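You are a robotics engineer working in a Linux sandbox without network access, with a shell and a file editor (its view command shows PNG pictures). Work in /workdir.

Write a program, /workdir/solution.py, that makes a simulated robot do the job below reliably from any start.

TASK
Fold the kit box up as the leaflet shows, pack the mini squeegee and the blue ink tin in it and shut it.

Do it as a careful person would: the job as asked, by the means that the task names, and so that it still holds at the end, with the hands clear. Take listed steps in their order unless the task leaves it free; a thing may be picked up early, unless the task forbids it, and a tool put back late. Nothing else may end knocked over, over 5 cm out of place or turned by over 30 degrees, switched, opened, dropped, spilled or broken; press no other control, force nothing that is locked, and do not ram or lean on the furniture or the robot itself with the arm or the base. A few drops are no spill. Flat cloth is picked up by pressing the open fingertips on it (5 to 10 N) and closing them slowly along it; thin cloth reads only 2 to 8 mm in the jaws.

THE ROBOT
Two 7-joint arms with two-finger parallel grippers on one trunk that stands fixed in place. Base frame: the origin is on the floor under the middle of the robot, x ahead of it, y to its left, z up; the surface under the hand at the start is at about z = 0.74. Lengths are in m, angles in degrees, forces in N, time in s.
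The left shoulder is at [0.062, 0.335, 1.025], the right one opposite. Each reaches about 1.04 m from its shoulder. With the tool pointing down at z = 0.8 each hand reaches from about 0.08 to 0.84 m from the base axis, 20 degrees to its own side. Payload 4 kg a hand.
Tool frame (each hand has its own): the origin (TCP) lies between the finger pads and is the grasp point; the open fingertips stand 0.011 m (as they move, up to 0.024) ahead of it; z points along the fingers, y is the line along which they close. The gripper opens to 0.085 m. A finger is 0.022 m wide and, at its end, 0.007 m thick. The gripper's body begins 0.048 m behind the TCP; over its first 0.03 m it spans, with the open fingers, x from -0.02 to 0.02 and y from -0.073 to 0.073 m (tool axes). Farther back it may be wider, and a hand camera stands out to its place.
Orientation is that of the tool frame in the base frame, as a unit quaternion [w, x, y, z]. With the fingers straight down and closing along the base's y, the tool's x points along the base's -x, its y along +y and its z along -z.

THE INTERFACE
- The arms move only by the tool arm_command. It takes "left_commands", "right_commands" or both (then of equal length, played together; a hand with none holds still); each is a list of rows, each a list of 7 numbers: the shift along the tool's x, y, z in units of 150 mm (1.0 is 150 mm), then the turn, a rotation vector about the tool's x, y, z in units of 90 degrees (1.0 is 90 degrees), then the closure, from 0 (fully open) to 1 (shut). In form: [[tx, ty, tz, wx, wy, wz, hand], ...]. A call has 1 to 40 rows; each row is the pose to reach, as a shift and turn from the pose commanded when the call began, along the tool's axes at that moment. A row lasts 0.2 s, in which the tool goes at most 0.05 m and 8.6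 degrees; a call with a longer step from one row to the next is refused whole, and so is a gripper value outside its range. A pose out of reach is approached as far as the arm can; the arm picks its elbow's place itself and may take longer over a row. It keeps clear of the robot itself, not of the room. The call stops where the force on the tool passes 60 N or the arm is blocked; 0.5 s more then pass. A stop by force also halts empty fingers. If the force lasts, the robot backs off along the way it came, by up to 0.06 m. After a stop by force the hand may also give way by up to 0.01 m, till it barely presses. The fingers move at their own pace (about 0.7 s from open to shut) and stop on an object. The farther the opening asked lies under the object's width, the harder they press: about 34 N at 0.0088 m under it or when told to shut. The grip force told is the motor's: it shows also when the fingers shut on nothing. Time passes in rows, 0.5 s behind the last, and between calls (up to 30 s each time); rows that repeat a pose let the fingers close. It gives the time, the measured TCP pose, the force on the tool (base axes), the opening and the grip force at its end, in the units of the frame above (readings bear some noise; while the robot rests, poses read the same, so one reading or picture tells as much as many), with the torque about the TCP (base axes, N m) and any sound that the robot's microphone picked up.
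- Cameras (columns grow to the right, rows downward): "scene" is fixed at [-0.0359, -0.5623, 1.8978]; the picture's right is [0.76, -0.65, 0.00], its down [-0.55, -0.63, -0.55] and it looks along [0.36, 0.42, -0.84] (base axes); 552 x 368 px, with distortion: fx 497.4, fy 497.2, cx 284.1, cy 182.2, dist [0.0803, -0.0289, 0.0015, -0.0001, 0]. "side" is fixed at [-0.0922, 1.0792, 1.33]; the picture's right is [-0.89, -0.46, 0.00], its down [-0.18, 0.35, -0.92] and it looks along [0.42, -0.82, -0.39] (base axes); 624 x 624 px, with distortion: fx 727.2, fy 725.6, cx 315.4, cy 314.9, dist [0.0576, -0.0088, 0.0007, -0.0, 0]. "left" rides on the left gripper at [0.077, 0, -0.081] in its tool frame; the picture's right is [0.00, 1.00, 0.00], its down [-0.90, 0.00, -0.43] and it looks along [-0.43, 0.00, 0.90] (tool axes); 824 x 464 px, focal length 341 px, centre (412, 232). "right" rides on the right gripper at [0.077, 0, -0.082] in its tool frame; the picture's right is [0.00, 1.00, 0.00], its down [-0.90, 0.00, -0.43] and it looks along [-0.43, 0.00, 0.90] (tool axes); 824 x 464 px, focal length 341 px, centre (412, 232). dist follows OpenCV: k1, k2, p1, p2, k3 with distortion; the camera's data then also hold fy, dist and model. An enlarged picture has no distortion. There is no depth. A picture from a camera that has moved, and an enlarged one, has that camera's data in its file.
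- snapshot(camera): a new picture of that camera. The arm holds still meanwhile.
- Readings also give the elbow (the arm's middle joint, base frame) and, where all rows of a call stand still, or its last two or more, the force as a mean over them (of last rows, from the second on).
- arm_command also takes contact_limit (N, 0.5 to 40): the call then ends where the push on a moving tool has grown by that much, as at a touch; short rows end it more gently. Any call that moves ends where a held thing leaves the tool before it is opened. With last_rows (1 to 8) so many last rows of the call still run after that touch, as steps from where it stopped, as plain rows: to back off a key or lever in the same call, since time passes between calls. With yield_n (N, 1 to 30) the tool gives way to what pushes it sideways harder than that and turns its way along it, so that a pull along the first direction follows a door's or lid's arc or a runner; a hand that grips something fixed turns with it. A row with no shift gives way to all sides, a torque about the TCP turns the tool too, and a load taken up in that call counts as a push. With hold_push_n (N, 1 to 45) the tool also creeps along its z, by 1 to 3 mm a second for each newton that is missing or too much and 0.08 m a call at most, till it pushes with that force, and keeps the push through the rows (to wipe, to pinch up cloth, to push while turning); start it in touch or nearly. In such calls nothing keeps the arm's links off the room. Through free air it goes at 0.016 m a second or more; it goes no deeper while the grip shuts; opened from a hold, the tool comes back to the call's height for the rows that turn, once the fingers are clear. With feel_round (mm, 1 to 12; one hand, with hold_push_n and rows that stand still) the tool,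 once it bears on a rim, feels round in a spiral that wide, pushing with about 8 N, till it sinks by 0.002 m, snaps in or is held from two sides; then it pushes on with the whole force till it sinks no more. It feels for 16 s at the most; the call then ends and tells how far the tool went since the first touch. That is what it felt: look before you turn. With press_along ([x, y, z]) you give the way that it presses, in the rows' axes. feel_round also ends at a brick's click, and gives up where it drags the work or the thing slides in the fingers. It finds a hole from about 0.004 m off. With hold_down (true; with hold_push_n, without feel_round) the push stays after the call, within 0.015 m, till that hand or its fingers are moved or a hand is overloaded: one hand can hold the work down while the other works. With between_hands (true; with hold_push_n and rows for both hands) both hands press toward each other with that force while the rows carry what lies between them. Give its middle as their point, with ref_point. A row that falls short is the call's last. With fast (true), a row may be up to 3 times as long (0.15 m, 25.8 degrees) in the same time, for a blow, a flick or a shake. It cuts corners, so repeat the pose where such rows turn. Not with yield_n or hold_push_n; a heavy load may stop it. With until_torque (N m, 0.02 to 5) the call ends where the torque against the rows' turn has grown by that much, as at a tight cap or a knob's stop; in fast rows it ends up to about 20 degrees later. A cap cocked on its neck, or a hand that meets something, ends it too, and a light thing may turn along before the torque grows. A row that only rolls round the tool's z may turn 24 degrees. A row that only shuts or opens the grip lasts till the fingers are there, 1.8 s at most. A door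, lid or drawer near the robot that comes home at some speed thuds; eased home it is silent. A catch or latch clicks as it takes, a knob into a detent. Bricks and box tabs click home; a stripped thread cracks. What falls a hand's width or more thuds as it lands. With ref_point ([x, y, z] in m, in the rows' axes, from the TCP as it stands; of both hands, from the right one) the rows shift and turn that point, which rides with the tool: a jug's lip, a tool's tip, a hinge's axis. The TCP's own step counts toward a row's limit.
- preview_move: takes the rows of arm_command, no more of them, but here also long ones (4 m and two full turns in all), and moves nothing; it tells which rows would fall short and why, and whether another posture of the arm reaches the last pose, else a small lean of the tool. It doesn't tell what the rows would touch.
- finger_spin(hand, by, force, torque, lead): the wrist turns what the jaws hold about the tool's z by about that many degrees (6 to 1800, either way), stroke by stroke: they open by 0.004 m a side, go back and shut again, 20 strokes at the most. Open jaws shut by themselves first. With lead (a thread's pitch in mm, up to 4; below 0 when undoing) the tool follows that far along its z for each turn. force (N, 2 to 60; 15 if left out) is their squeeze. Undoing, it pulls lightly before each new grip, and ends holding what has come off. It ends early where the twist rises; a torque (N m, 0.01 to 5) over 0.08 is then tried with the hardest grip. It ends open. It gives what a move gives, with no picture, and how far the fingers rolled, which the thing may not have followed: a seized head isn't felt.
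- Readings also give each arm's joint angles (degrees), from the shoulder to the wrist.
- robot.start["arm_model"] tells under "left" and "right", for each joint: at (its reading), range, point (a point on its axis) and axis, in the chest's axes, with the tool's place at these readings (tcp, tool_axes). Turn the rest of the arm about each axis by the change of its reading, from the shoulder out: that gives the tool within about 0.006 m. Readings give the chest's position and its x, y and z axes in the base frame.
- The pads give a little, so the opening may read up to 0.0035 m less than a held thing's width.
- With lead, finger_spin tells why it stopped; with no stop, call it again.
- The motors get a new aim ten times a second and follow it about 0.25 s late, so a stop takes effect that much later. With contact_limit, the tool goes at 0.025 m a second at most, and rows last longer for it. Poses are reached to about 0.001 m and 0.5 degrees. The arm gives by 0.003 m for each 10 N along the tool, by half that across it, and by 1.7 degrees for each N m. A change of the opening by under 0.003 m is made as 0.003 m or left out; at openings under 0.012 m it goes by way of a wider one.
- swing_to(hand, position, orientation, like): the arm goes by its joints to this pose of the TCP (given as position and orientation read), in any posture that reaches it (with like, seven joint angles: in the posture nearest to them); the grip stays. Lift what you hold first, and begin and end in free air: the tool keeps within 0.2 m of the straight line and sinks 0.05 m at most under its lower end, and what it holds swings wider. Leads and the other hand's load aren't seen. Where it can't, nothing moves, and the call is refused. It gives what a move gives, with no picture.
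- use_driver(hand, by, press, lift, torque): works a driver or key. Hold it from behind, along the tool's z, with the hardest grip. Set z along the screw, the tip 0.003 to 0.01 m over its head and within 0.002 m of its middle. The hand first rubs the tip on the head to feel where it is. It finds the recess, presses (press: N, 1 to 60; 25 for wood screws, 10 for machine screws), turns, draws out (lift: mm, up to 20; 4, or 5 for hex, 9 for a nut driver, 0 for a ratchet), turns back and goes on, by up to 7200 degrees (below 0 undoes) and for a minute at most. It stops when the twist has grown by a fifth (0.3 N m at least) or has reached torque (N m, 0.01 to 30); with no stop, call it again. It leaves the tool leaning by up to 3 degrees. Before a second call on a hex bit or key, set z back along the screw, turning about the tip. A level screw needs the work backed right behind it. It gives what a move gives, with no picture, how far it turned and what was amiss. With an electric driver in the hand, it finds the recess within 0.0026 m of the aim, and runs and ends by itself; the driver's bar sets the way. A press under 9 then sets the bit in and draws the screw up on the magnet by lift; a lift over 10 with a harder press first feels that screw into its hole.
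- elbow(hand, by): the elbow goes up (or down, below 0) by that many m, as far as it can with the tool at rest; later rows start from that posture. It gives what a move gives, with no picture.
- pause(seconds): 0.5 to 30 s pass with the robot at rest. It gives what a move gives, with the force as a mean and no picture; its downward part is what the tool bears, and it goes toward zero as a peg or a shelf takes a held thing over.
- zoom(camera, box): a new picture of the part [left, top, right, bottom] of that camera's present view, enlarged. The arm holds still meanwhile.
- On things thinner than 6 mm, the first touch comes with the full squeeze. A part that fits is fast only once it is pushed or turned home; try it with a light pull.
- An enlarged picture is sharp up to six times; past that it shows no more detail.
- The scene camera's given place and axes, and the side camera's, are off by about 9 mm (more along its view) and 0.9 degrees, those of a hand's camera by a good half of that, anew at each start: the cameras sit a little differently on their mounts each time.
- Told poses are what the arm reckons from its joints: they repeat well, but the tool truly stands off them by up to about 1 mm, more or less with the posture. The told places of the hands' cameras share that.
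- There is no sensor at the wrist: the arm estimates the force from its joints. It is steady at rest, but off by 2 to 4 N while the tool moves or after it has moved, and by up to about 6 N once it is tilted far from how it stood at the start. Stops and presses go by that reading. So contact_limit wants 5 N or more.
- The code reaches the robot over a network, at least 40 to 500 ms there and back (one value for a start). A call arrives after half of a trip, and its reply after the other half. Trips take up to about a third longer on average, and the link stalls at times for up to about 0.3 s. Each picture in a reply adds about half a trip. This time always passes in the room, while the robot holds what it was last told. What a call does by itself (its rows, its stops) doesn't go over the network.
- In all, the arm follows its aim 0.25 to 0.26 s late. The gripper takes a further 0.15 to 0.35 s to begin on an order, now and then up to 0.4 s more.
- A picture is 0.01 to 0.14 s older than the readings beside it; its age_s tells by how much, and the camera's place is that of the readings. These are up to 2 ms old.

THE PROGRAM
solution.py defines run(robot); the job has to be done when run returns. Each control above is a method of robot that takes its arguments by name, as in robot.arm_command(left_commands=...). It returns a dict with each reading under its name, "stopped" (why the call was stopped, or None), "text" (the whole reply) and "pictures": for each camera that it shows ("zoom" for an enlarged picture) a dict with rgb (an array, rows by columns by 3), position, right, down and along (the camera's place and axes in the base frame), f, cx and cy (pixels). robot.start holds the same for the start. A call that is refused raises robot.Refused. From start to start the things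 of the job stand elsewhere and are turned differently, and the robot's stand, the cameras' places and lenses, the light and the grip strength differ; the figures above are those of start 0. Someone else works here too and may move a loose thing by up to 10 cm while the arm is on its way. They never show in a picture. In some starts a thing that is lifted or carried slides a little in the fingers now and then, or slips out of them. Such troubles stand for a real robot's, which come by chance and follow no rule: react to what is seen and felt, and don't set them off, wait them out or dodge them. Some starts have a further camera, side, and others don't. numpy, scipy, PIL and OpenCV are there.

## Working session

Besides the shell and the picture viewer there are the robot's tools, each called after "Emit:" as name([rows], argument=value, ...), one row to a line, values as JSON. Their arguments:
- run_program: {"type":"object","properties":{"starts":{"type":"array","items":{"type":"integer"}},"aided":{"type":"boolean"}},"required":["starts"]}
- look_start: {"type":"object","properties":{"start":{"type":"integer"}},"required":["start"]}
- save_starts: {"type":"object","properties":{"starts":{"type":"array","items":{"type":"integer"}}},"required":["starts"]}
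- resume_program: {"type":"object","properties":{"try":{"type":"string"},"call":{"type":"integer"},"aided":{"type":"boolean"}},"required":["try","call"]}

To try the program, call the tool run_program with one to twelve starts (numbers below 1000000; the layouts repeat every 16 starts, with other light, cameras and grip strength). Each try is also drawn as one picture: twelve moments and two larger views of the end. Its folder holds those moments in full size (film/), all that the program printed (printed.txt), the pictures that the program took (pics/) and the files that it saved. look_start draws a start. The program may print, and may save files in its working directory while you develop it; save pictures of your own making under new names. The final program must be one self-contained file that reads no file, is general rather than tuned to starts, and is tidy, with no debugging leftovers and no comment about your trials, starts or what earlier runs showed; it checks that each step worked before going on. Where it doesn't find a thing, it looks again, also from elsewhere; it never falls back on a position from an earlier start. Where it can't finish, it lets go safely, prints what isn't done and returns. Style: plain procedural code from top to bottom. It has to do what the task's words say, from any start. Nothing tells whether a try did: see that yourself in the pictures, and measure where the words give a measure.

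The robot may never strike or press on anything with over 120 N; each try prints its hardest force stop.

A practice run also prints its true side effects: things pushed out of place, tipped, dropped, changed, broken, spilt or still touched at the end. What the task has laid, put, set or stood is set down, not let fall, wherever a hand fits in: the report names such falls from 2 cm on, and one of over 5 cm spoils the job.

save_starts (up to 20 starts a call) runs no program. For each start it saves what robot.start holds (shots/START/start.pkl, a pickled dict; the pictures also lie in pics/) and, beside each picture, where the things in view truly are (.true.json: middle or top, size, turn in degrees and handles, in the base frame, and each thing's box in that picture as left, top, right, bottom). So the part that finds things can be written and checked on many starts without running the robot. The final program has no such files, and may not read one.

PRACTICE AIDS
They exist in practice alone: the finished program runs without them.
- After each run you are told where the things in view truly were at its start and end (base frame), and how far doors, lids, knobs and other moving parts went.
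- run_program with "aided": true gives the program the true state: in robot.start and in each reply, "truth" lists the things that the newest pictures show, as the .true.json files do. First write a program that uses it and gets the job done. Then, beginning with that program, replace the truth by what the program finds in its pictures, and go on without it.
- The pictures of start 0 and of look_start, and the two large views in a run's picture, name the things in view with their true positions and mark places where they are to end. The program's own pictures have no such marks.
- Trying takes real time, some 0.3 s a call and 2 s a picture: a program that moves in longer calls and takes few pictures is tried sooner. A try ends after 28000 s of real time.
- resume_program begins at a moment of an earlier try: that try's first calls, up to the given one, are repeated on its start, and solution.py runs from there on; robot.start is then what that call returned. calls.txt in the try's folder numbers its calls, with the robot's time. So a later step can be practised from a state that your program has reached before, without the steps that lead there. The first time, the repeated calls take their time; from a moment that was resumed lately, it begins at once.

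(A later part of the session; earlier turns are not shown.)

View /workdir/runs/070_start47/film.png

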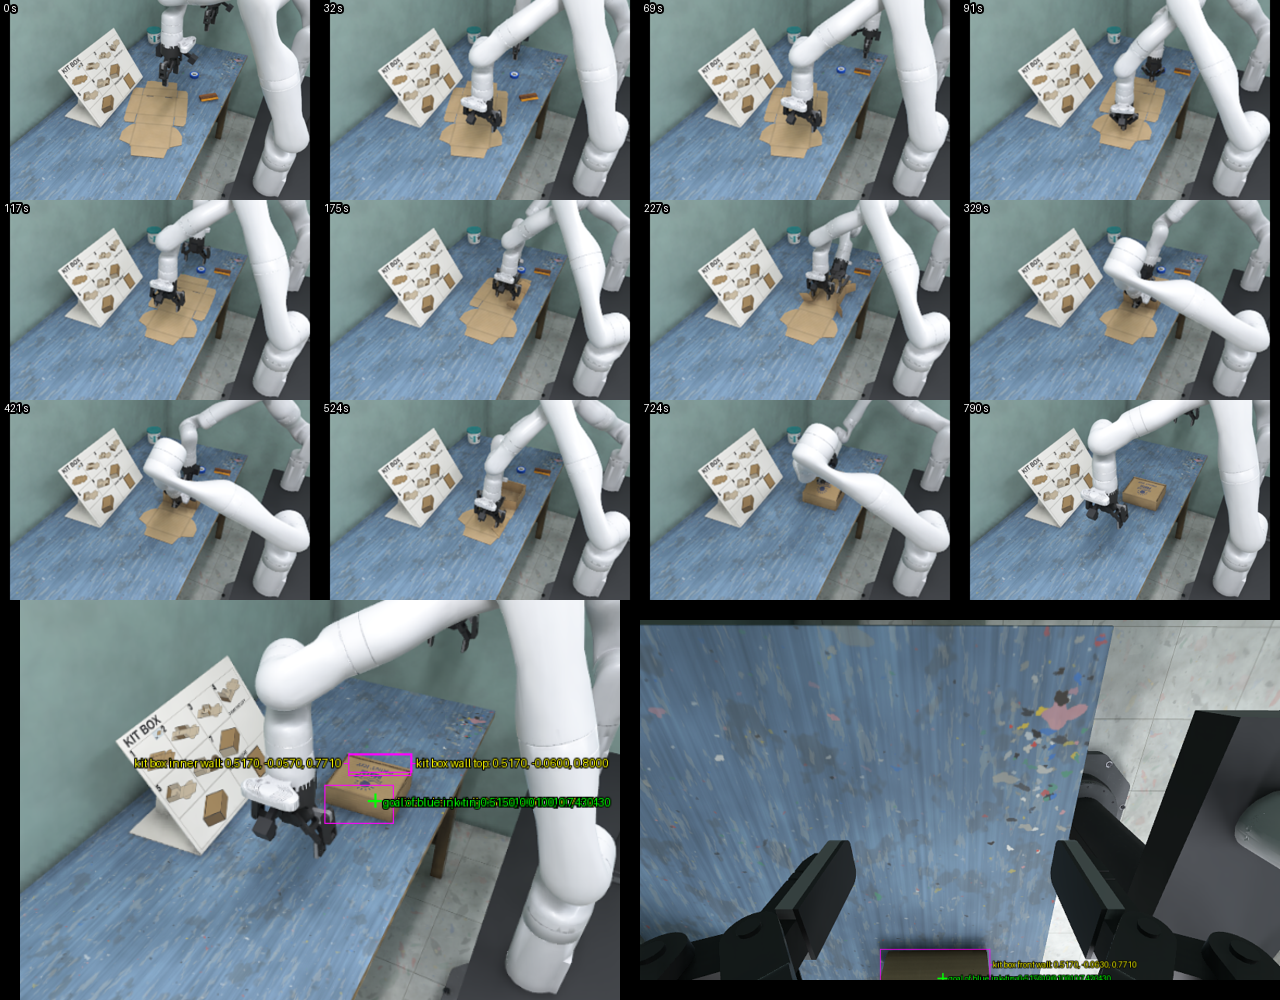

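Emit:
run_program(starts=[112,113,114,115,116,117,118,119])

```text
start 112: the program ran to its end; ended at 835 s after 339 calls; force stops 0; side effects: none; picture: runs/071_start112/film.png
truly, at the start (base frame, m): kit box middle [0.533, 0.029, 0.741], turned 16.0 degrees; mini squeegee middle [0.346, -0.211, 0.748], turned 32.0 degrees; kit box inside top [0.533, 0.031, 0.743], turned 16.0 degrees; blue ink tin middle [0.478, -0.256, 0.748], turned 96.0 degrees; kit box left back ear middle [0.395, 0.092, 0.741], turned to 0.0 degrees (shut 90.0, open 0.0); kit box back wall middle [0.505, 0.126, 0.741], turned to -0.0 degrees (shut 90.0, open 0.0); kit box left lid wing middle [0.379, 0.193, 0.741], turned to 0.0 degrees (shut 90.0, open 0.0); kit box left side middle [0.422, -0.002, 0.741], turned to -0.0 degrees (shut 90.0, open 0.0); kit box lid middle [0.479, 0.218, 0.741], turned to 0.0 degrees (shut 90.0, open 0.0); lid middle [0.88, -0.5, 0.821], turned -85.0 degrees; kit box inner wall middle [0.578, -0.129, 0.741], turned to -0.0 degrees (shut 90.0, open 0.0); kit box right back ear middle [0.617, 0.155, 0.741], turned to 0.0 degrees (shut 90.0, open 0.0); kit box right lid wing middle [0.578, 0.25, 0.741], turned to 0.0 degrees (shut 90.0, open 0.0); kit box lid flap middle [0.454, 0.306, 0.741], turned to -0.0 degrees (shut 90.0, open 0.0); kit box right side middle [0.644, 0.061, 0.741], turned to -0.0 degrees (shut 90.0, open 0.0); kit box left front ear middle [0.449, -0.096, 0.741], turned to -0.0 degrees (shut 90.0, open 0.0)
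truly, at the end (base frame, m): kit box middle [0.491, 0.005, 0.741], turned 4.0 degrees; mini squeegee middle [0.491, 0.038, 0.751], turned 3.0 degrees; kit box inside top [0.491, 0.007, 0.743], turned 4.0 degrees; blue ink tin middle [0.494, -0.015, 0.751], turned 171.0 degrees; kit box back wall middle [0.486, 0.078, 0.771], turned to 87.8 degrees (shut 90.0, open 0.0); box leaflet middle [0.797, 0.209, 0.873], turned -85.0 degrees; kit box wall top middle [0.496, -0.063, 0.799], turned to 91.9 degrees (shut 90.0, open 0.0); kit box right back ear middle [0.544, 0.077, 0.77], turned to 89.5 degrees (shut 90.0, open 0.0); kit box left back ear middle [0.43, 0.07, 0.771], turned to 89.5 degrees (shut 90.0, open 0.0); kit box front wall middle [0.496, -0.067, 0.771], turned to 89.5 degrees (shut 90.0, open 0.0); kit box left front ear middle [0.439, -0.067, 0.771], turned to 89.6 degrees (shut 90.0, open 0.0); kit box inner wall middle [0.495, -0.06, 0.771], turned to 87.4 degrees (shut 90.0, open 0.0); kit box lid flap middle [0.495, -0.055, 0.775], turned to 87.7 degrees (shut 90.0, open 0.0); lid middle [0.88, -0.5, 0.821], turned -85.0 degrees; kit box right front ear middle [0.553, -0.059, 0.77], turned to 89.6 degrees (shut 90.0, open 0.0); empty teal ink tub middle [0.88, -0.5, 0.781], turned -85.0 degrees
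truly, parts that move: kit box left back ear turns from 90 (shut) to 0 (open) degrees: 0 at the start, -73 to 146.2 on the way, 89.5 at the end; kit box back wall turns from 90 (shut) to 0 (open) degrees: -0 at the start, -0.2 to 90.4 on the way, 87.8 at the end; kit box left lid wing turns from 90 (shut) to 0 (open) degrees: 0 at the start, 0 to 161.3 on the way, 95.2 at the end; kit box left side turns from 90 (shut) to 0 (open) degrees: -0 at the start, -0 to 159.4 on the way, 90 at the end; kit box lid turns from 90 (shut) to 0 (open) degrees: 0 at the start, -0.4 to 92.2 on the way, 92.1 at the end; kit box inner wall turns from 90 (shut) to 0 (open) degrees: -0 at the start, -5.8 to 98.9 on the way, 87.4 at the end; kit box right back ear turns from 90 (shut) to 0 (open) degrees: 0 at the start, -76.1 to 146.6 on the way, 89.5 at the end; kit box right lid wing turns from 90 (shut) to 0 (open) degrees: 0 at the start, 0 to 160 on the way, 93.8 at the end
The box is folded, packed and shut.

start 113: the program ran to its end; ended at 778 s after 306 calls; force stops 0; side effects: none; picture: runs/071_start113/film.png
truly, at the start (base frame, m): kit box middle [0.473, 0.141, 0.741], turned -177.0 degrees; mini squeegee middle [0.422, -0.268, 0.748], turned -22.0 degrees; kit box inside top [0.473, 0.139, 0.743], turned -177.0 degrees; blue ink tin middle [0.354, -0.185, 0.748], turned 89.0 degrees; kit box lid flap middle [0.486, -0.146, 0.741], turned to -0.0 degrees (shut 90.0, open 0.0); kit box front wall middle [0.468, 0.242, 0.741], turned to -0.0 degrees (shut 90.0, open 0.0); kit box wall top middle [0.467, 0.274, 0.741], turned to -0.0 degrees (shut 90.0, open 0.0); kit box inner wall middle [0.465, 0.306, 0.741], turned to -0.0 degrees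 (shut 90.0, open 0.0); kit box lid middle [0.482, -0.055, 0.741], turned to 0.0 degrees (shut 90.0, open 0.0); kit box left front ear middle [0.584, 0.244, 0.741], turned to -0.0 degrees (shut 90.0, open 0.0); kit box left lid wing middle [0.585, -0.054, 0.741], turned to 0.0 degrees (shut 90.0, open 0.0); kit box left side middle [0.588, 0.146, 0.741], turned to -0.0 degrees (shut 90.0, open 0.0); kit box right front ear middle [0.353, 0.233, 0.741], turned to -0.0 degrees (shut 90.0, open 0.0); kit box right lid wing middle [0.378, -0.063, 0.741], turned to 0.0 degrees (shut 90.0, open 0.0); kit box right side middle [0.357, 0.136, 0.741], turned to -0.0 degrees (shut 90.0, open 0.0); box leaflet middle [0.727, 0.074, 0.873], turned -89.0 degrees
truly, at the end (base frame, m): kit box middle [0.434, 0.005, 0.741], turned -180.0 degrees; mini squeegee middle [0.436, -0.027, 0.751], turned 0.0 degrees; kit box inside top [0.434, 0.004, 0.743], turned -180.0 degrees; blue ink tin middle [0.434, 0.033, 0.751], turned -177.0 degrees; lid middle [0.78, -0.5, 0.821], turned -85.0 degrees; empty teal ink tub middle [0.78, -0.5, 0.781], turned -85.0 degrees; kit box wall top middle [0.433, 0.074, 0.799], turned to 91.2 degrees (shut 90.0, open 0.0); kit box front wall middle [0.433, 0.077, 0.771], turned to 89.5 degrees (shut 90.0, open 0.0); kit box left front ear middle [0.49, 0.074, 0.771], turned to 89.6 degrees (shut 90.0, open 0.0); kit box inner wall middle [0.433, 0.07, 0.771], turned to 88.1 degrees (shut 90.0, open 0.0); kit box back wall middle [0.434, -0.068, 0.771], turned to 87.8 degrees (shut 90.0, open 0.0); kit box lid flap middle [0.433, 0.065, 0.776], turned to 88.1 degrees (shut 90.0, open 0.0); kit box left back ear middle [0.491, -0.063, 0.771], turned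 to 89.5 degrees (shut 90.0, open 0.0); kit box right front ear middle [0.376, 0.073, 0.771], turned to 89.6 degrees (shut 90.0, open 0.0); kit box right back ear middle [0.377, -0.064, 0.771], turned to 89.5 degrees (shut 90.0, open 0.0)
truly, parts that move: kit box lid flap turns from 90 (shut) to 0 (open) degrees: -0 at the start, -0 to 112.8 on the way, 88.1 at the end; kit box front wall turns from 90 (shut) to 0 (open) degrees: -0 at the start, -0.1 to 90.5 on the way, 89.5 at the end; kit box wall top turns from 90 (shut) to 0 (open) degrees: -0 at the start, -0.2 to 97.1 on the way, 91.2 at the end; kit box inner wall turns from 90 (shut) to 0 (open) degrees: -0 at the start, -1.7 to 100.4 on the way, 88.1 at the end; kit box lid turns from 90 (shut) to 0 (open) degrees: 0 at the start, -0.4 to 91.7 on the way, 91.6 at the end; kit box left front ear turns from 90 (shut) to 0 (open) degrees: -0 at the start, -70.4 to 147.3 on the way, 89.6 at the end; kit box left lid wing turns from 90 (shut) to 0 (open) degrees: 0 at the start, 0 to 159.5 on the way, 94 at the end; kit box left side turns from 90 (shut) to 0 (open) degrees: -0 at the start, -0 to 158.5 on the way, 89.9 at the end
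The box is folded, packed and shut.

start 114: the program ran to its end; ended at 769 s after 319 calls; force stops 0; side effects: none; picture: runs/071_start114/film.png
truly, at the start (base frame, m): kit box middle [0.395, 0.1, 0.741], turned 6.0 degrees; mini squeegee middle [0.452, -0.26, 0.748], turned 22.0 degrees; kit box inside top [0.394, 0.102, 0.743], turned 6.0 degrees; blue ink tin middle [0.511, -0.167, 0.748], turned -175.0 degrees; kit box right back ear middle [0.5, 0.208, 0.741], turned to 0.0 degrees (shut 90.0, open 0.0); kit box right side middle [0.51, 0.111, 0.741], turned to -0.0 degrees (shut 90.0, open 0.0); kit box back wall middle [0.385, 0.2, 0.741], turned to -0.0 degrees (shut 90.0, open 0.0); kit box right lid wing middle [0.478, 0.309, 0.741], turned to 0.0 degrees (shut 90.0, open 0.0); kit box right front ear middle [0.519, 0.014, 0.741], turned to -0.0 degrees (shut 90.0, open 0.0); kit box lid middle [0.375, 0.295, 0.741], turned to -0.0 degrees (shut 90.0, open 0.0); kit box front wall middle [0.405, 0.0, 0.741], turned to -0.0 degrees (shut 90.0, open 0.0); kit box wall top middle [0.408, -0.033, 0.741], turned to -0.0 degrees (shut 90.0, open 0.0); kit box left back ear middle [0.27, 0.186, 0.741], turned to 0.0 degrees (shut 90.0, open 0.0); kit box left side middle [0.28, 0.089, 0.741], turned to -0.0 degrees (shut 90.0, open 0.0); box leaflet middle [0.844, 0.225, 0.873], turned -87.0 degrees; kit box inner wall middle [0.411, -0.064, 0.741], turned to -0.0 degrees (shut 90.0, open 0.0)
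truly, at the end (base frame, m): kit box middle [0.469, 0.012, 0.741], turned 1.0 degrees; mini squeegee middle [0.472, 0.045, 0.751], turned 1.0 degrees; kit box inside top [0.469, 0.013, 0.743], turned 1.0 degrees; blue ink tin middle [0.473, -0.007, 0.751], turned -118.0 degrees; kit box back wall middle [0.468, 0.084, 0.771], turned to 87.8 degrees (shut 90.0, open 0.0); kit box right back ear middle [0.526, 0.081, 0.771], turned to 89.5 degrees (shut 90.0, open 0.0); kit box left back ear middle [0.411, 0.079, 0.771], turned to 89.5 degrees (shut 90.0, open 0.0); kit box wall top middle [0.47, -0.057, 0.8], turned to 89.2 degrees (shut 90.0, open 0.0); kit box front wall middle [0.47, -0.06, 0.771], turned to 89.5 degrees (shut 90.0, open 0.0); lid middle [0.88, -0.4, 0.821], turned -85.0 degrees; kit box right front ear middle [0.527, -0.056, 0.771], turned to 89.6 degrees (shut 90.0, open 0.0); kit box inner wall middle [0.47, -0.053, 0.771], turned to 90.1 degrees (shut 90.0, open 0.0); kit box left front ear middle [0.413, -0.058, 0.771], turned to 89.6 degrees (shut 90.0, open 0.0); kit box lid flap middle [0.47, -0.049, 0.777], turned to 88.2 degrees (shut 90.0, open 0.0); box leaflet middle [0.844, 0.225, 0.873], turned -87.0 degrees; empty teal ink tub middle [0.88, -0.4, 0.781], turned -85.0 degrees
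truly, parts that move: kit box right back ear turns from 90 (shut) to 0 (open) degrees: 0 at the start, -74.2 to 145.1 on the way, 89.5 at the end; kit box right side turns from 90 (shut) to 0 (open) degrees: -0 at the start, -0 to 159.8 on the way, 89.7 at the end; kit box back wall turns from 90 (shut) to 0 (open) degrees: -0 at the start, -0.2 to 90.4 on the way, 87.8 at the end; kit box right lid wing turns from 90 (shut) to 0 (open) degrees: 0 at the start, 0 to 160.7 on the way, 94.7 at the end; kit box right front ear turns from 90 (shut) to 0 (open) degrees: -0 at the start, -74.2 to 148.2 on the way, 89.6 at the end; kit box lid turns from 90 (shut) to 0 (open) degrees: -0 at the start, -0.4 to 91.6 on the way, 91.5 at the end; kit box front wall turns from 90 (shut) to 0 (open) degrees: -0 at the start, -0.1 to 90.5 on the way, 89.5 at the end; kit box wall top turns from 90 (shut) to 0 (open) degrees: -0 at the start, -0.2 to 91.6 on the way, 89.2 at the end
The box is folded, packed and shut.

start 115: the program ran to its end; ended at 732 s after 315 calls; force stops 0; side effects: none; picture: runs/071_start115/film.png
truly, at the start (base frame, m): kit box middle [0.439, 0.116, 0.741], turned -24.0 degrees; mini squeegee middle [0.322, -0.205, 0.748], turned 167.0 degrees; kit box inside top [0.44, 0.117, 0.743], turned -24.0 degrees; blue ink tin middle [0.471, -0.19, 0.748], turned 46.0 degrees; kit box back wall middle [0.48, 0.208, 0.741], turned to -0.0 degrees (shut 90.0, open 0.0); kit box lid middle [0.518, 0.296, 0.741], turned to 0.0 degrees (shut 90.0, open 0.0); kit box right back ear middle [0.584, 0.159, 0.741], turned to 0.0 degrees (shut 90.0, open 0.0); kit box right lid wing middle [0.614, 0.257, 0.741], turned to 0.0 degrees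 (shut 90.0, open 0.0); kit box left back ear middle [0.373, 0.252, 0.741], turned to 0.0 degrees (shut 90.0, open 0.0); kit box right side middle [0.545, 0.069, 0.741], turned to -0.0 degrees (shut 90.0, open 0.0); box leaflet middle [0.745, 0.218, 0.873], turned -99.0 degrees; kit box left lid wing middle [0.424, 0.34, 0.741], turned to 0.0 degrees (shut 90.0, open 0.0); kit box left side middle [0.333, 0.162, 0.741], turned to -0.0 degrees (shut 90.0, open 0.0); kit box lid flap middle [0.554, 0.379, 0.741], turned to -0.0 degrees (shut 90.0, open 0.0); kit box front wall middle [0.399, 0.023, 0.741], turned to -0.0 degrees (shut 90.0, open 0.0); kit box right front ear middle [0.506, -0.02, 0.741], turned to -0.0 degrees (shut 90.0, open 0.0)
truly, at the end (base frame, m): kit box middle [0.422, 0.012, 0.741], turned -2.0 degrees; mini squeegee middle [0.427, 0.047, 0.751], turned 178.0 degrees; kit box inside top [0.422, 0.013, 0.743], turned -2.0 degrees; blue ink tin middle [0.423, -0.008, 0.751], turned 111.0 degrees; box leaflet middle [0.745, 0.218, 0.873], turned -99.0 degrees; lid middle [0.83, -0.4, 0.821], turned -85.0 degrees; empty teal ink tub middle [0.83, -0.4, 0.781], turned -85.0 degrees; kit box back wall middle [0.425, 0.084, 0.771], turned to 87.9 degrees (shut 90.0, open 0.0); kit box right back ear middle [0.482, 0.078, 0.771], turned to 89.5 degrees (shut 90.0, open 0.0); kit box left back ear middle [0.368, 0.083, 0.771], turned to 89.5 degrees (shut 90.0, open 0.0); kit box wall top middle [0.419, -0.057, 0.799], turned to 90.7 degrees (shut 90.0, open 0.0); kit box right front ear middle [0.476, -0.059, 0.771], turned to 89.6 degrees (shut 90.0, open 0.0); kit box front wall middle [0.419, -0.06, 0.771], turned to 89.5 degrees (shut 90.0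, open 0.0); kit box inner wall middle [0.419, -0.053, 0.771], turned to 88.6 degrees (shut 90.0, open 0.0); kit box lid flap middle [0.419, -0.048, 0.771], turned to 86.0 degrees (shut 90.0, open 0.0); kit box left front ear middle [0.362, -0.054, 0.771], turned to 89.6 degrees (shut 90.0, open 0.0)
truly, parts that move: kit box back wall turns from 90 (shut) to 0 (open) degrees: -0 at the start, -0.2 to 90.4 on the way, 87.9 at the end; kit box lid turns from 90 (shut) to 0 (open) degrees: 0 at the start, -0.5 to 93.9 on the way, 93.9 at the end; kit box right back ear turns from 90 (shut) to 0 (open) degrees: 0 at the start, -76 to 148.6 on the way, 89.5 at the end; kit box right lid wing turns from 90 (shut) to 0 (open) degrees: 0 at the start, 0 to 158.5 on the way, 93.1 at the end; kit box left back ear turns from 90 (shut) to 0 (open) degrees: 0 at the start, -74.5 to 145.5 on the way, 89.5 at the end; kit box right side turns from 90 (shut) to 0 (open) degrees: -0 at the start, -0 to 160.3 on the way, 90 at the end; kit box left lid wing turns from 90 (shut) to 0 (open) degrees: 0 at the start, 0 to 158.2 on the way, 92.9 at the end; kit box left side turns from 90 (shut) to 0 (open) degrees: -0 at the start, -0 to 159.9 on the way, 90 at the end
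The box is folded, packed and shut.

start 116: the program ran to its end; ended at 806 s after 374 calls; force stops 0; side effects: none; picture: runs/071_start116/film.png
truly, at the start (base frame, m): kit box middle [0.39, 0.287, 0.741], turned 28.0 degrees; mini squeegee middle [0.497, 0.011, 0.748], turned 145.0 degrees; kit box inside top [0.389, 0.288, 0.743], turned 28.0 degrees; blue ink tin middle [0.28, -0.041, 0.748], turned 1.0 degrees; kit box right back ear middle [0.447, 0.427, 0.741], turned to 0.0 degrees (shut 90.0, open 0.0); kit box right lid wing middle [0.388, 0.512, 0.741], turned to 0.0 degrees (shut 90.0, open 0.0); kit box right side middle [0.492, 0.341, 0.741], turned to -0.0 degrees (shut 90.0, open 0.0); kit box back wall middle [0.343, 0.376, 0.741], turned to -0.0 degrees (shut 90.0, open 0.0); kit box lid middle [0.298, 0.46, 0.741], turned to -0.0 degrees (shut 90.0, open 0.0); kit box lid flap middle [0.256, 0.54, 0.741], turned to 0.0 degrees (shut 90.0, open 0.0); kit box right front ear middle [0.538, 0.255, 0.741], turned to -0.0 degrees (shut 90.0, open 0.0); lid middle [0.83, -0.3, 0.821], turned -85.0 degrees; kit box left lid wing middle [0.205, 0.414, 0.741], turned to 0.0 degrees (shut 90.0, open 0.0); kit box left back ear middle [0.243, 0.319, 0.741], turned to 0.0 degrees (shut 90.0, open 0.0); empty teal ink tub middle [0.83, -0.3, 0.781], turned -85.0 degrees; kit box front wall middle [0.437, 0.198, 0.741], turned to -0.0 degrees (shut 90.0, open 0.0)
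truly, at the end (base frame, m): kit box middle [0.473, 0.004, 0.741], turned 1.0 degrees; mini squeegee middle [0.477, 0.035, 0.751], turned -179.0 degrees; kit box inside top [0.473, 0.006, 0.743], turned 1.0 degrees; blue ink tin middle [0.475, -0.015, 0.751], turned 35.0 degrees; box leaflet middle [0.786, 0.313, 0.873], turned -84.0 degrees; lid middle [0.83, -0.3, 0.821], turned -85.0 degrees; kit box back wall middle [0.472, 0.077, 0.771], turned to 87.9 degrees (shut 90.0, open 0.0); kit box wall top middle [0.474, -0.064, 0.799], turned to 92.9 degrees (shut 90.0, open 0.0); kit box right back ear middle [0.529, 0.074, 0.771], turned to 89.5 degrees (shut 90.0, open 0.0); kit box left back ear middle [0.415, 0.072, 0.771], turned to 89.5 degrees (shut 90.0, open 0.0); kit box front wall middle [0.475, -0.067, 0.771], turned to 89.5 degrees (shut 90.0, open 0.0); kit box inner wall middle [0.474, -0.06, 0.771], turned to 86.4 degrees (shut 90.0, open 0.0); kit box left front ear middle [0.417, -0.065, 0.771], turned to 89.6 degrees (shut 90.0, open 0.0); empty teal ink tub middle [0.83, -0.3, 0.781], turned -85.0 degrees; kit box right front ear middle [0.532, -0.063, 0.771], turned to 89.6 degrees (shut 90.0, open 0.0); kit box lid flap middle [0.474, -0.056, 0.774], turned to 87.2 degrees (shut 90.0, open 0.0)
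truly, parts that move: kit box right back ear turns from 90 (shut) to 0 (open) degrees: 0 at the start, -72.9 to 147.6 on the way, 89.5 at the end; kit box right lid wing turns from 90 (shut) to 0 (open) degrees: 0 at the start, 0 to 159.5 on the way, 93.9 at the end; kit box right side turns from 90 (shut) to 0 (open) degrees: -0 at the start, -0 to 159.4 on the way, 89.8 at the end; kit box back wall turns from 90 (shut) to 0 (open) degrees: -0 at the start, -1.6 to 90.4 on the way, 87.9 at the end; kit box lid turns from 90 (shut) to 0 (open) degrees: -0 at the start, -0.3 to 92.7 on the way, 92.6 at the end; kit box lid flap turns from 90 (shut) to 0 (open) degrees: 0 at the start, 0 to 116.9 on the way, 87.2 at the end; kit box right front ear turns from 90 (shut) to 0 (open) degrees: -0 at the start, -72.9 to 147.7 on the way, 89.6 at the end; kit box left lid wing turns from 90 (shut) to 0 (open) degrees: 0 at the start, 0 to 158.6 on the way, 92.6 at the end
The box is folded, packed and shut.

start 117: the program ran to its end; ended at 744 s after 308 calls; force stops 0; side effects: none; picture: runs/071_start117/film.png
truly, at the start (base frame, m): kit box middle [0.383, 0.127, 0.741], turned 16.0 degrees; mini squeegee middle [0.338, -0.191, 0.748], turned 66.0 degrees; kit box inside top [0.382, 0.129, 0.743], turned 16.0 degrees; blue ink tin middle [0.565, -0.206, 0.748], turned 10.0 degrees; kit box inner wall middle [0.428, -0.032, 0.741], turned to -0.0 degrees (shut 90.0, open 0.0); kit box right back ear middle [0.467, 0.252, 0.741], turned to 0.0 degrees (shut 90.0, open 0.0); kit box wall top middle [0.419, -0.001, 0.741], turned to -0.0 degrees (shut 90.0, open 0.0); kit box right side middle [0.494, 0.158, 0.741], turned to -0.0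 degrees (shut 90.0, open 0.0); kit box right lid wing middle [0.428, 0.347, 0.741], turned to 0.0 degrees (shut 90.0, open 0.0); kit box front wall middle [0.41, 0.03, 0.741], turned to -0.0 degrees (shut 90.0, open 0.0); kit box back wall middle [0.355, 0.224, 0.741], turned to -0.0 degrees (shut 90.0, open 0.0); kit box right front ear middle [0.52, 0.064, 0.741], turned to -0.0 degrees (shut 90.0, open 0.0); kit box lid middle [0.33, 0.316, 0.741], turned to 0.0 degrees (shut 90.0, open 0.0); kit box left front ear middle [0.298, 0.002, 0.741], turned to -0.0 degrees (shut 90.0, open 0.0); box leaflet middle [0.768, 0.11, 0.873], turned -86.0 degrees; kit box lid flap middle [0.305, 0.403, 0.741], turned to 0.0 degrees (shut 90.0, open 0.0)
truly, at the end (base frame, m): kit box middle [0.464, 0.017, 0.741], turned 2.0 degrees; mini squeegee middle [0.469, 0.049, 0.751], turned 2.0 degrees; kit box inside top [0.464, 0.018, 0.743], turned 2.0 degrees; blue ink tin middle [0.467, -0.001, 0.751], turned 82.0 degrees; lid middle [0.83, -0.4, 0.821], turned -85.0 degrees; kit box back wall middle [0.461, 0.089, 0.771], turned to 87.8 degrees (shut 90.0, open 0.0); kit box right back ear middle [0.518, 0.087, 0.771], turned to 89.5 degrees (shut 90.0, open 0.0); empty teal ink tub middle [0.83, -0.4, 0.781], turned -85.0 degrees; kit box left back ear middle [0.404, 0.083, 0.771], turned to 89.5 degrees (shut 90.0, open 0.0); kit box wall top middle [0.466, -0.052, 0.799], turned to 91.6 degrees (shut 90.0, open 0.0); kit box front wall middle [0.466, -0.055, 0.771], turned to 89.5 degrees (shut 90.0, open 0.0); kit box inner wall middle [0.466, -0.048, 0.771], turned to 87.7 degrees (shut 90.0, open 0.0); kit box left front ear middle [0.409, -0.054, 0.771], turned to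 89.6 degrees (shut 90.0, open 0.0); kit box right front ear middle [0.523, -0.05, 0.771], turned to 89.6 degrees (shut 90.0, open 0.0); kit box lid flap middle [0.466, -0.044, 0.776], turned to 88.0 degrees (shut 90.0, open 0.0); kit box lid middle [0.464, 0.024, 0.8], turned to 91.7 degrees (shut 90.0, open 0.0)
truly, parts that move: kit box inner wall turns from 90 (shut) to 0 (open) degrees: -0 at the start, -1.4 to 100.4 on the way, 87.7 at the end; kit box right back ear turns from 90 (shut) to 0 (open) degrees: 0 at the start, -70.1 to 146.5 on the way, 89.5 at the end; kit box wall top turns from 90 (shut) to 0 (open) degrees: -0 at the start, -0.2 to 97 on the way, 91.6 at the end; kit box right side turns from 90 (shut) to 0 (open) degrees: -0 at the start, -0 to 158.5 on the way, 89.9 at the end; kit box right lid wing turns from 90 (shut) to 0 (open) degrees: 0 at the start, 0 to 160.7 on the way, 94.8 at the end; kit box front wall turns from 90 (shut) to 0 (open) degrees: -0 at the start, -0.1 to 90.5 on the way, 89.5 at the end; kit box back wall turns from 90 (shut) to 0 (open) degrees: -0 at the start, -0.2 to 90.4 on the way, 87.8 at the end; kit box right front ear turns from 90 (shut) to 0 (open) degrees: -0 at the start, -70.1 to 146.1 on the way, 89.6 at the end
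The box is folded, packed and shut.

start 118: the program ran to its end; ended at 831 s after 353 calls; force stops 0; side effects: none; picture: runs/071_start118/film.png
truly, at the start (base frame, m): kit box middle [0.435, 0.26, 0.741], turned 140.0 degrees; mini squeegee middle [0.245, -0.172, 0.748], turned -110.0 degrees; kit box inside top [0.434, 0.259, 0.743], turned 140.0 degrees; blue ink tin middle [0.381, -0.071, 0.748], turned 98.0 degrees; kit box left lid wing middle [0.386, 0.041, 0.741], turned to 0.0 degrees (shut 90.0, open 0.0); kit box inner wall middle [0.541, 0.387, 0.741], turned to -0.0 degrees (shut 90.0, open 0.0); kit box right front ear middle [0.409, 0.409, 0.741], turned to -0.0 degrees (shut 90.0, open 0.0); kit box wall top middle [0.521, 0.362, 0.741], turned to -0.0 degrees (shut 90.0, open 0.0); kit box front wall middle [0.5, 0.338, 0.741], turned to -0.0 degrees (shut 90.0, open 0.0); kit box lid flap middle [0.25, 0.041, 0.741], turned to -0.0 degrees (shut 90.0, open 0.0); kit box lid middle [0.308, 0.11, 0.741], turned to 0.0 degrees (shut 90.0, open 0.0); kit box left back ear middle [0.46, 0.111, 0.741], turned to 0.0 degrees (shut 90.0, open 0.0); kit box right side middle [0.346, 0.335, 0.741], turned to -0.0 degrees (shut 90.0, open 0.0); kit box back wall middle [0.37, 0.183, 0.741], turned to -0.0 degrees (shut 90.0, open 0.0); kit box left front ear middle [0.586, 0.261, 0.741], turned to -0.0 degrees (shut 90.0, open 0.0); kit box right lid wing middle [0.227, 0.175, 0.741], turned to 0.0 degrees (shut 90.0, open 0.0)
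truly, at the end (base frame, m): kit box middle [0.451, 0.0, 0.741], turned 179.0 degrees; mini squeegee middle [0.453, -0.029, 0.751], turned 179.0 degrees; kit box inside top [0.451, -0.002, 0.743], turned 179.0 degrees; blue ink tin middle [0.454, 0.029, 0.751], turned -162.0 degrees; lid middle [0.78, -0.4, 0.821], turned -85.0 degrees; empty teal ink tub middle [0.78, -0.4, 0.781], turned -85.0 degrees; box leaflet middle [0.744, 0.209, 0.873], turned -90.0 degrees; kit box wall top middle [0.452, 0.068, 0.8], turned to 88.4 degrees (shut 90.0, open 0.0); kit box back wall middle [0.45, -0.073, 0.771], turned to 87.9 degrees (shut 90.0, open 0.0); kit box front wall middle [0.452, 0.071, 0.771], turned to 89.5 degrees (shut 90.0, open 0.0); kit box left back ear middle [0.507, -0.07, 0.771], turned to 89.5 degrees (shut 90.0, open 0.0); kit box left front ear middle [0.509, 0.067, 0.771], turned to 89.6 degrees (shut 90.0, open 0.0); kit box inner wall middle [0.452, 0.064, 0.771], turned to 90.9 degrees (shut 90.0, open 0.0); kit box lid flap middle [0.452, 0.06, 0.771], turned to 86.1 degrees (shut 90.0, open 0.0); kit box right front ear middle [0.395, 0.069, 0.771], turned to 89.6 degrees (shut 90.0, open 0.0); kit box right back ear middle [0.393, -0.068, 0.771], turned to 89.5 degrees (shut 90.0, open 0.0)
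truly, parts that move: kit box left lid wing turns from 90 (shut) to 0 (open) degrees: 0 at the start, 0 to 160.8 on the way, 94.5 at the end; kit box inner wall turns from 90 (shut) to 0 (open) degrees: -0 at the start, -2 to 101 on the way, 90.9 at the end; kit box right front ear turns from 90 (shut) to 0 (open) degrees: -0 at the start, -73.9 to 145.9 on the way, 89.6 at the end; kit box wall top turns from 90 (shut) to 0 (open) degrees: -0 at the start, -0.3 to 96.6 on the way, 88.4 at the end; kit box front wall turns from 90 (shut) to 0 (open) degrees: -0 at the start, -0.1 to 90.5 on the way, 89.5 at the end; kit box lid flap turns from 90 (shut) to 0 (open) degrees: -0 at the start, -0 to 114.3 on the way, 86.1 at the end; kit box lid turns from 90 (shut) to 0 (open) degrees: 0 at the start, -0.4 to 93.8 on the way, 93.6 at the end; kit box left back ear turns from 90 (shut) to 0 (open) degrees: 0 at the start, -75 to 147 on the way, 89.5 at the end
The box is folded, packed and shut.

start 119: the program ran to its end; ended at 819 s after 361 calls; force stops 0; side effects: none; picture: runs/071_start119/film.png
truly, at the start (base frame, m): kit box middle [0.442, 0.198, 0.741], turned -20.0 degrees; mini squeegee middle [0.554, -0.023, 0.748], turned 13.0 degrees; kit box inside top [0.443, 0.2, 0.743], turned -20.0 degrees; blue ink tin middle [0.343, -0.042, 0.748], turned -138.0 degrees; kit box lid middle [0.51, 0.383, 0.741], turned to -0.0 degrees (shut 90.0, open 0.0); kit box right lid wing middle [0.608, 0.35, 0.741], turned to 0.0 degrees (shut 90.0, open 0.0); kit box back wall middle [0.477, 0.293, 0.741], turned to -0.0 degrees (shut 90.0, open 0.0); kit box right back ear middle [0.584, 0.25, 0.741], turned to 0.0 degrees (shut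 90.0, open 0.0); kit box lid flap middle [0.541, 0.468, 0.741], turned to -0.0 degrees (shut 90.0, open 0.0); kit box left lid wing middle [0.414, 0.422, 0.741], turned to 0.0 degrees (shut 90.0, open 0.0); kit box right side middle [0.55, 0.158, 0.741], turned to -0.0 degrees (shut 90.0, open 0.0); kit box left back ear middle [0.367, 0.33, 0.741], turned to 0.0 degrees (shut 90.0, open 0.0); kit box inner wall middle [0.385, 0.044, 0.741], turned to -0.0 degrees (shut 90.0, open 0.0); kit box left side middle [0.333, 0.238, 0.741], turned to -0.0 degrees (shut 90.0, open 0.0); kit box wall top middle [0.396, 0.073, 0.741], turned to -0.0 degrees (shut 90.0, open 0.0); kit box front wall middle [0.407, 0.104, 0.741], turned to -0.0 degrees (shut 90.0, open 0.0)
truly, at the end (base frame, m): kit box middle [0.473, 0.014, 0.741], turned -2.0 degrees; mini squeegee middle [0.477, 0.046, 0.751], turned -2.0 degrees; kit box inside top [0.474, 0.015, 0.743], turned -2.0 degrees; blue ink tin middle [0.475, -0.007, 0.751], turned -86.0 degrees; kit box back wall middle [0.476, 0.086, 0.771], turned to 87.9 degrees (shut 90.0, open 0.0); kit box left back ear middle [0.418, 0.084, 0.771], turned to 89.5 degrees (shut 90.0, open 0.0); kit box right back ear middle [0.533, 0.08, 0.771], turned to 89.5 degrees (shut 90.0, open 0.0); kit box wall top middle [0.471, -0.055, 0.799], turned to 92.4 degrees (shut 90.0, open 0.0); kit box front wall middle [0.471, -0.058, 0.771], turned to 89.5 degrees (shut 90.0, open 0.0); lid middle [0.88, -0.4, 0.821], turned -85.0 degrees; kit box right front ear middle [0.529, -0.056, 0.771], turned to 89.6 degrees (shut 90.0, open 0.0); kit box inner wall middle [0.472, -0.051, 0.771], turned to 87.0 degrees (shut 90.0, open 0.0); kit box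 left front ear middle [0.414, -0.053, 0.771], turned to 89.6 degrees (shut 90.0, open 0.0); kit box lid flap middle [0.472, -0.047, 0.772], turned to 86.2 degrees (shut 90.0, open 0.0); empty teal ink tub middle [0.88, -0.4, 0.781], turned -85.0 degrees; kit box lid middle [0.474, 0.021, 0.798], turned to 93.6 degrees (shut 90.0, open 0.0)
truly, parts that move: kit box lid turns from 90 (shut) to 0 (open) degrees: -0 at the start, -0.6 to 93.7 on the way, 93.6 at the end; kit box right lid wing turns from 90 (shut) to 0 (open) degrees: 0 at the start, 0 to 160.2 on the way, 93.8 at the end; kit box back wall turns from 90 (shut) to 0 (open) degrees: -0 at the start, -1.8 to 90.4 on the way, 87.9 at the end; kit box right back ear turns from 90 (shut) to 0 (open) degrees: 0 at the start, -75.5 to 143.9 on the way, 89.5 at the end; kit box lid flap turns from 90 (shut) to 0 (open) degrees: -0 at the start, -0 to 115.2 on the way, 86.2 at the end; kit box left lid wing turns from 90 (shut) to 0 (open) degrees: 0 at the start, 0 to 157 on the way, 92 at the end; kit box right side turns from 90 (shut) to 0 (open) degrees: -0 at the start, -0 to 160.2 on the way, 89.7 at the end; kit box left back ear turns from 90 (shut) to 0 (open) degrees: 0 at the start, -72.2 to 147.3 on the way, 89.5 at the end
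The box is folded, packed and shut.
```

```bash
cd /workdir; ls runs | tail -12; md5sum solution.py; cat src/p[0-9]_*.py | md5sum; for d in runs/071_start*; do echo "$d: $(cat $d/printed.txt | tail -2)"; done; ls runs/071_start112 runs/071_start112/film
```

```text
070_start1
070_start26
070_start47
070_start6
071_start112
071_start113
071_start114
071_start115
071_start116
071_start117
071_start118
071_start119
174fae1065aec44da37a87f80a51751c  solution.py
174fae1065aec44da37a87f80a51751c  -
runs/071_start112: The box is folded, packed and shut.
runs/071_start113: The box is folded, packed and shut.
runs/071_start114: The box is folded, packed and shut.
runs/071_start115: The box is folded, packed and shut.
runs/071_start116: The box is folded, packed and shut.
runs/071_start117: The box is folded, packed and shut.
runs/071_start118: The box is folded, packed and shut.
runs/071_start119: The box is folded, packed and shut.
runs/071_start112:
calls.txt
film
film.png
pics
printed.txt
solution.py

runs/071_start112/film:
00_0s.png
01_42s.png
02_66s.png
03_99s.png
04_126s.png
05_181s.png
06_232s.png
07_346s.png
08_431s.png
09_606s.png
10_713s.png
11_835s.png
```

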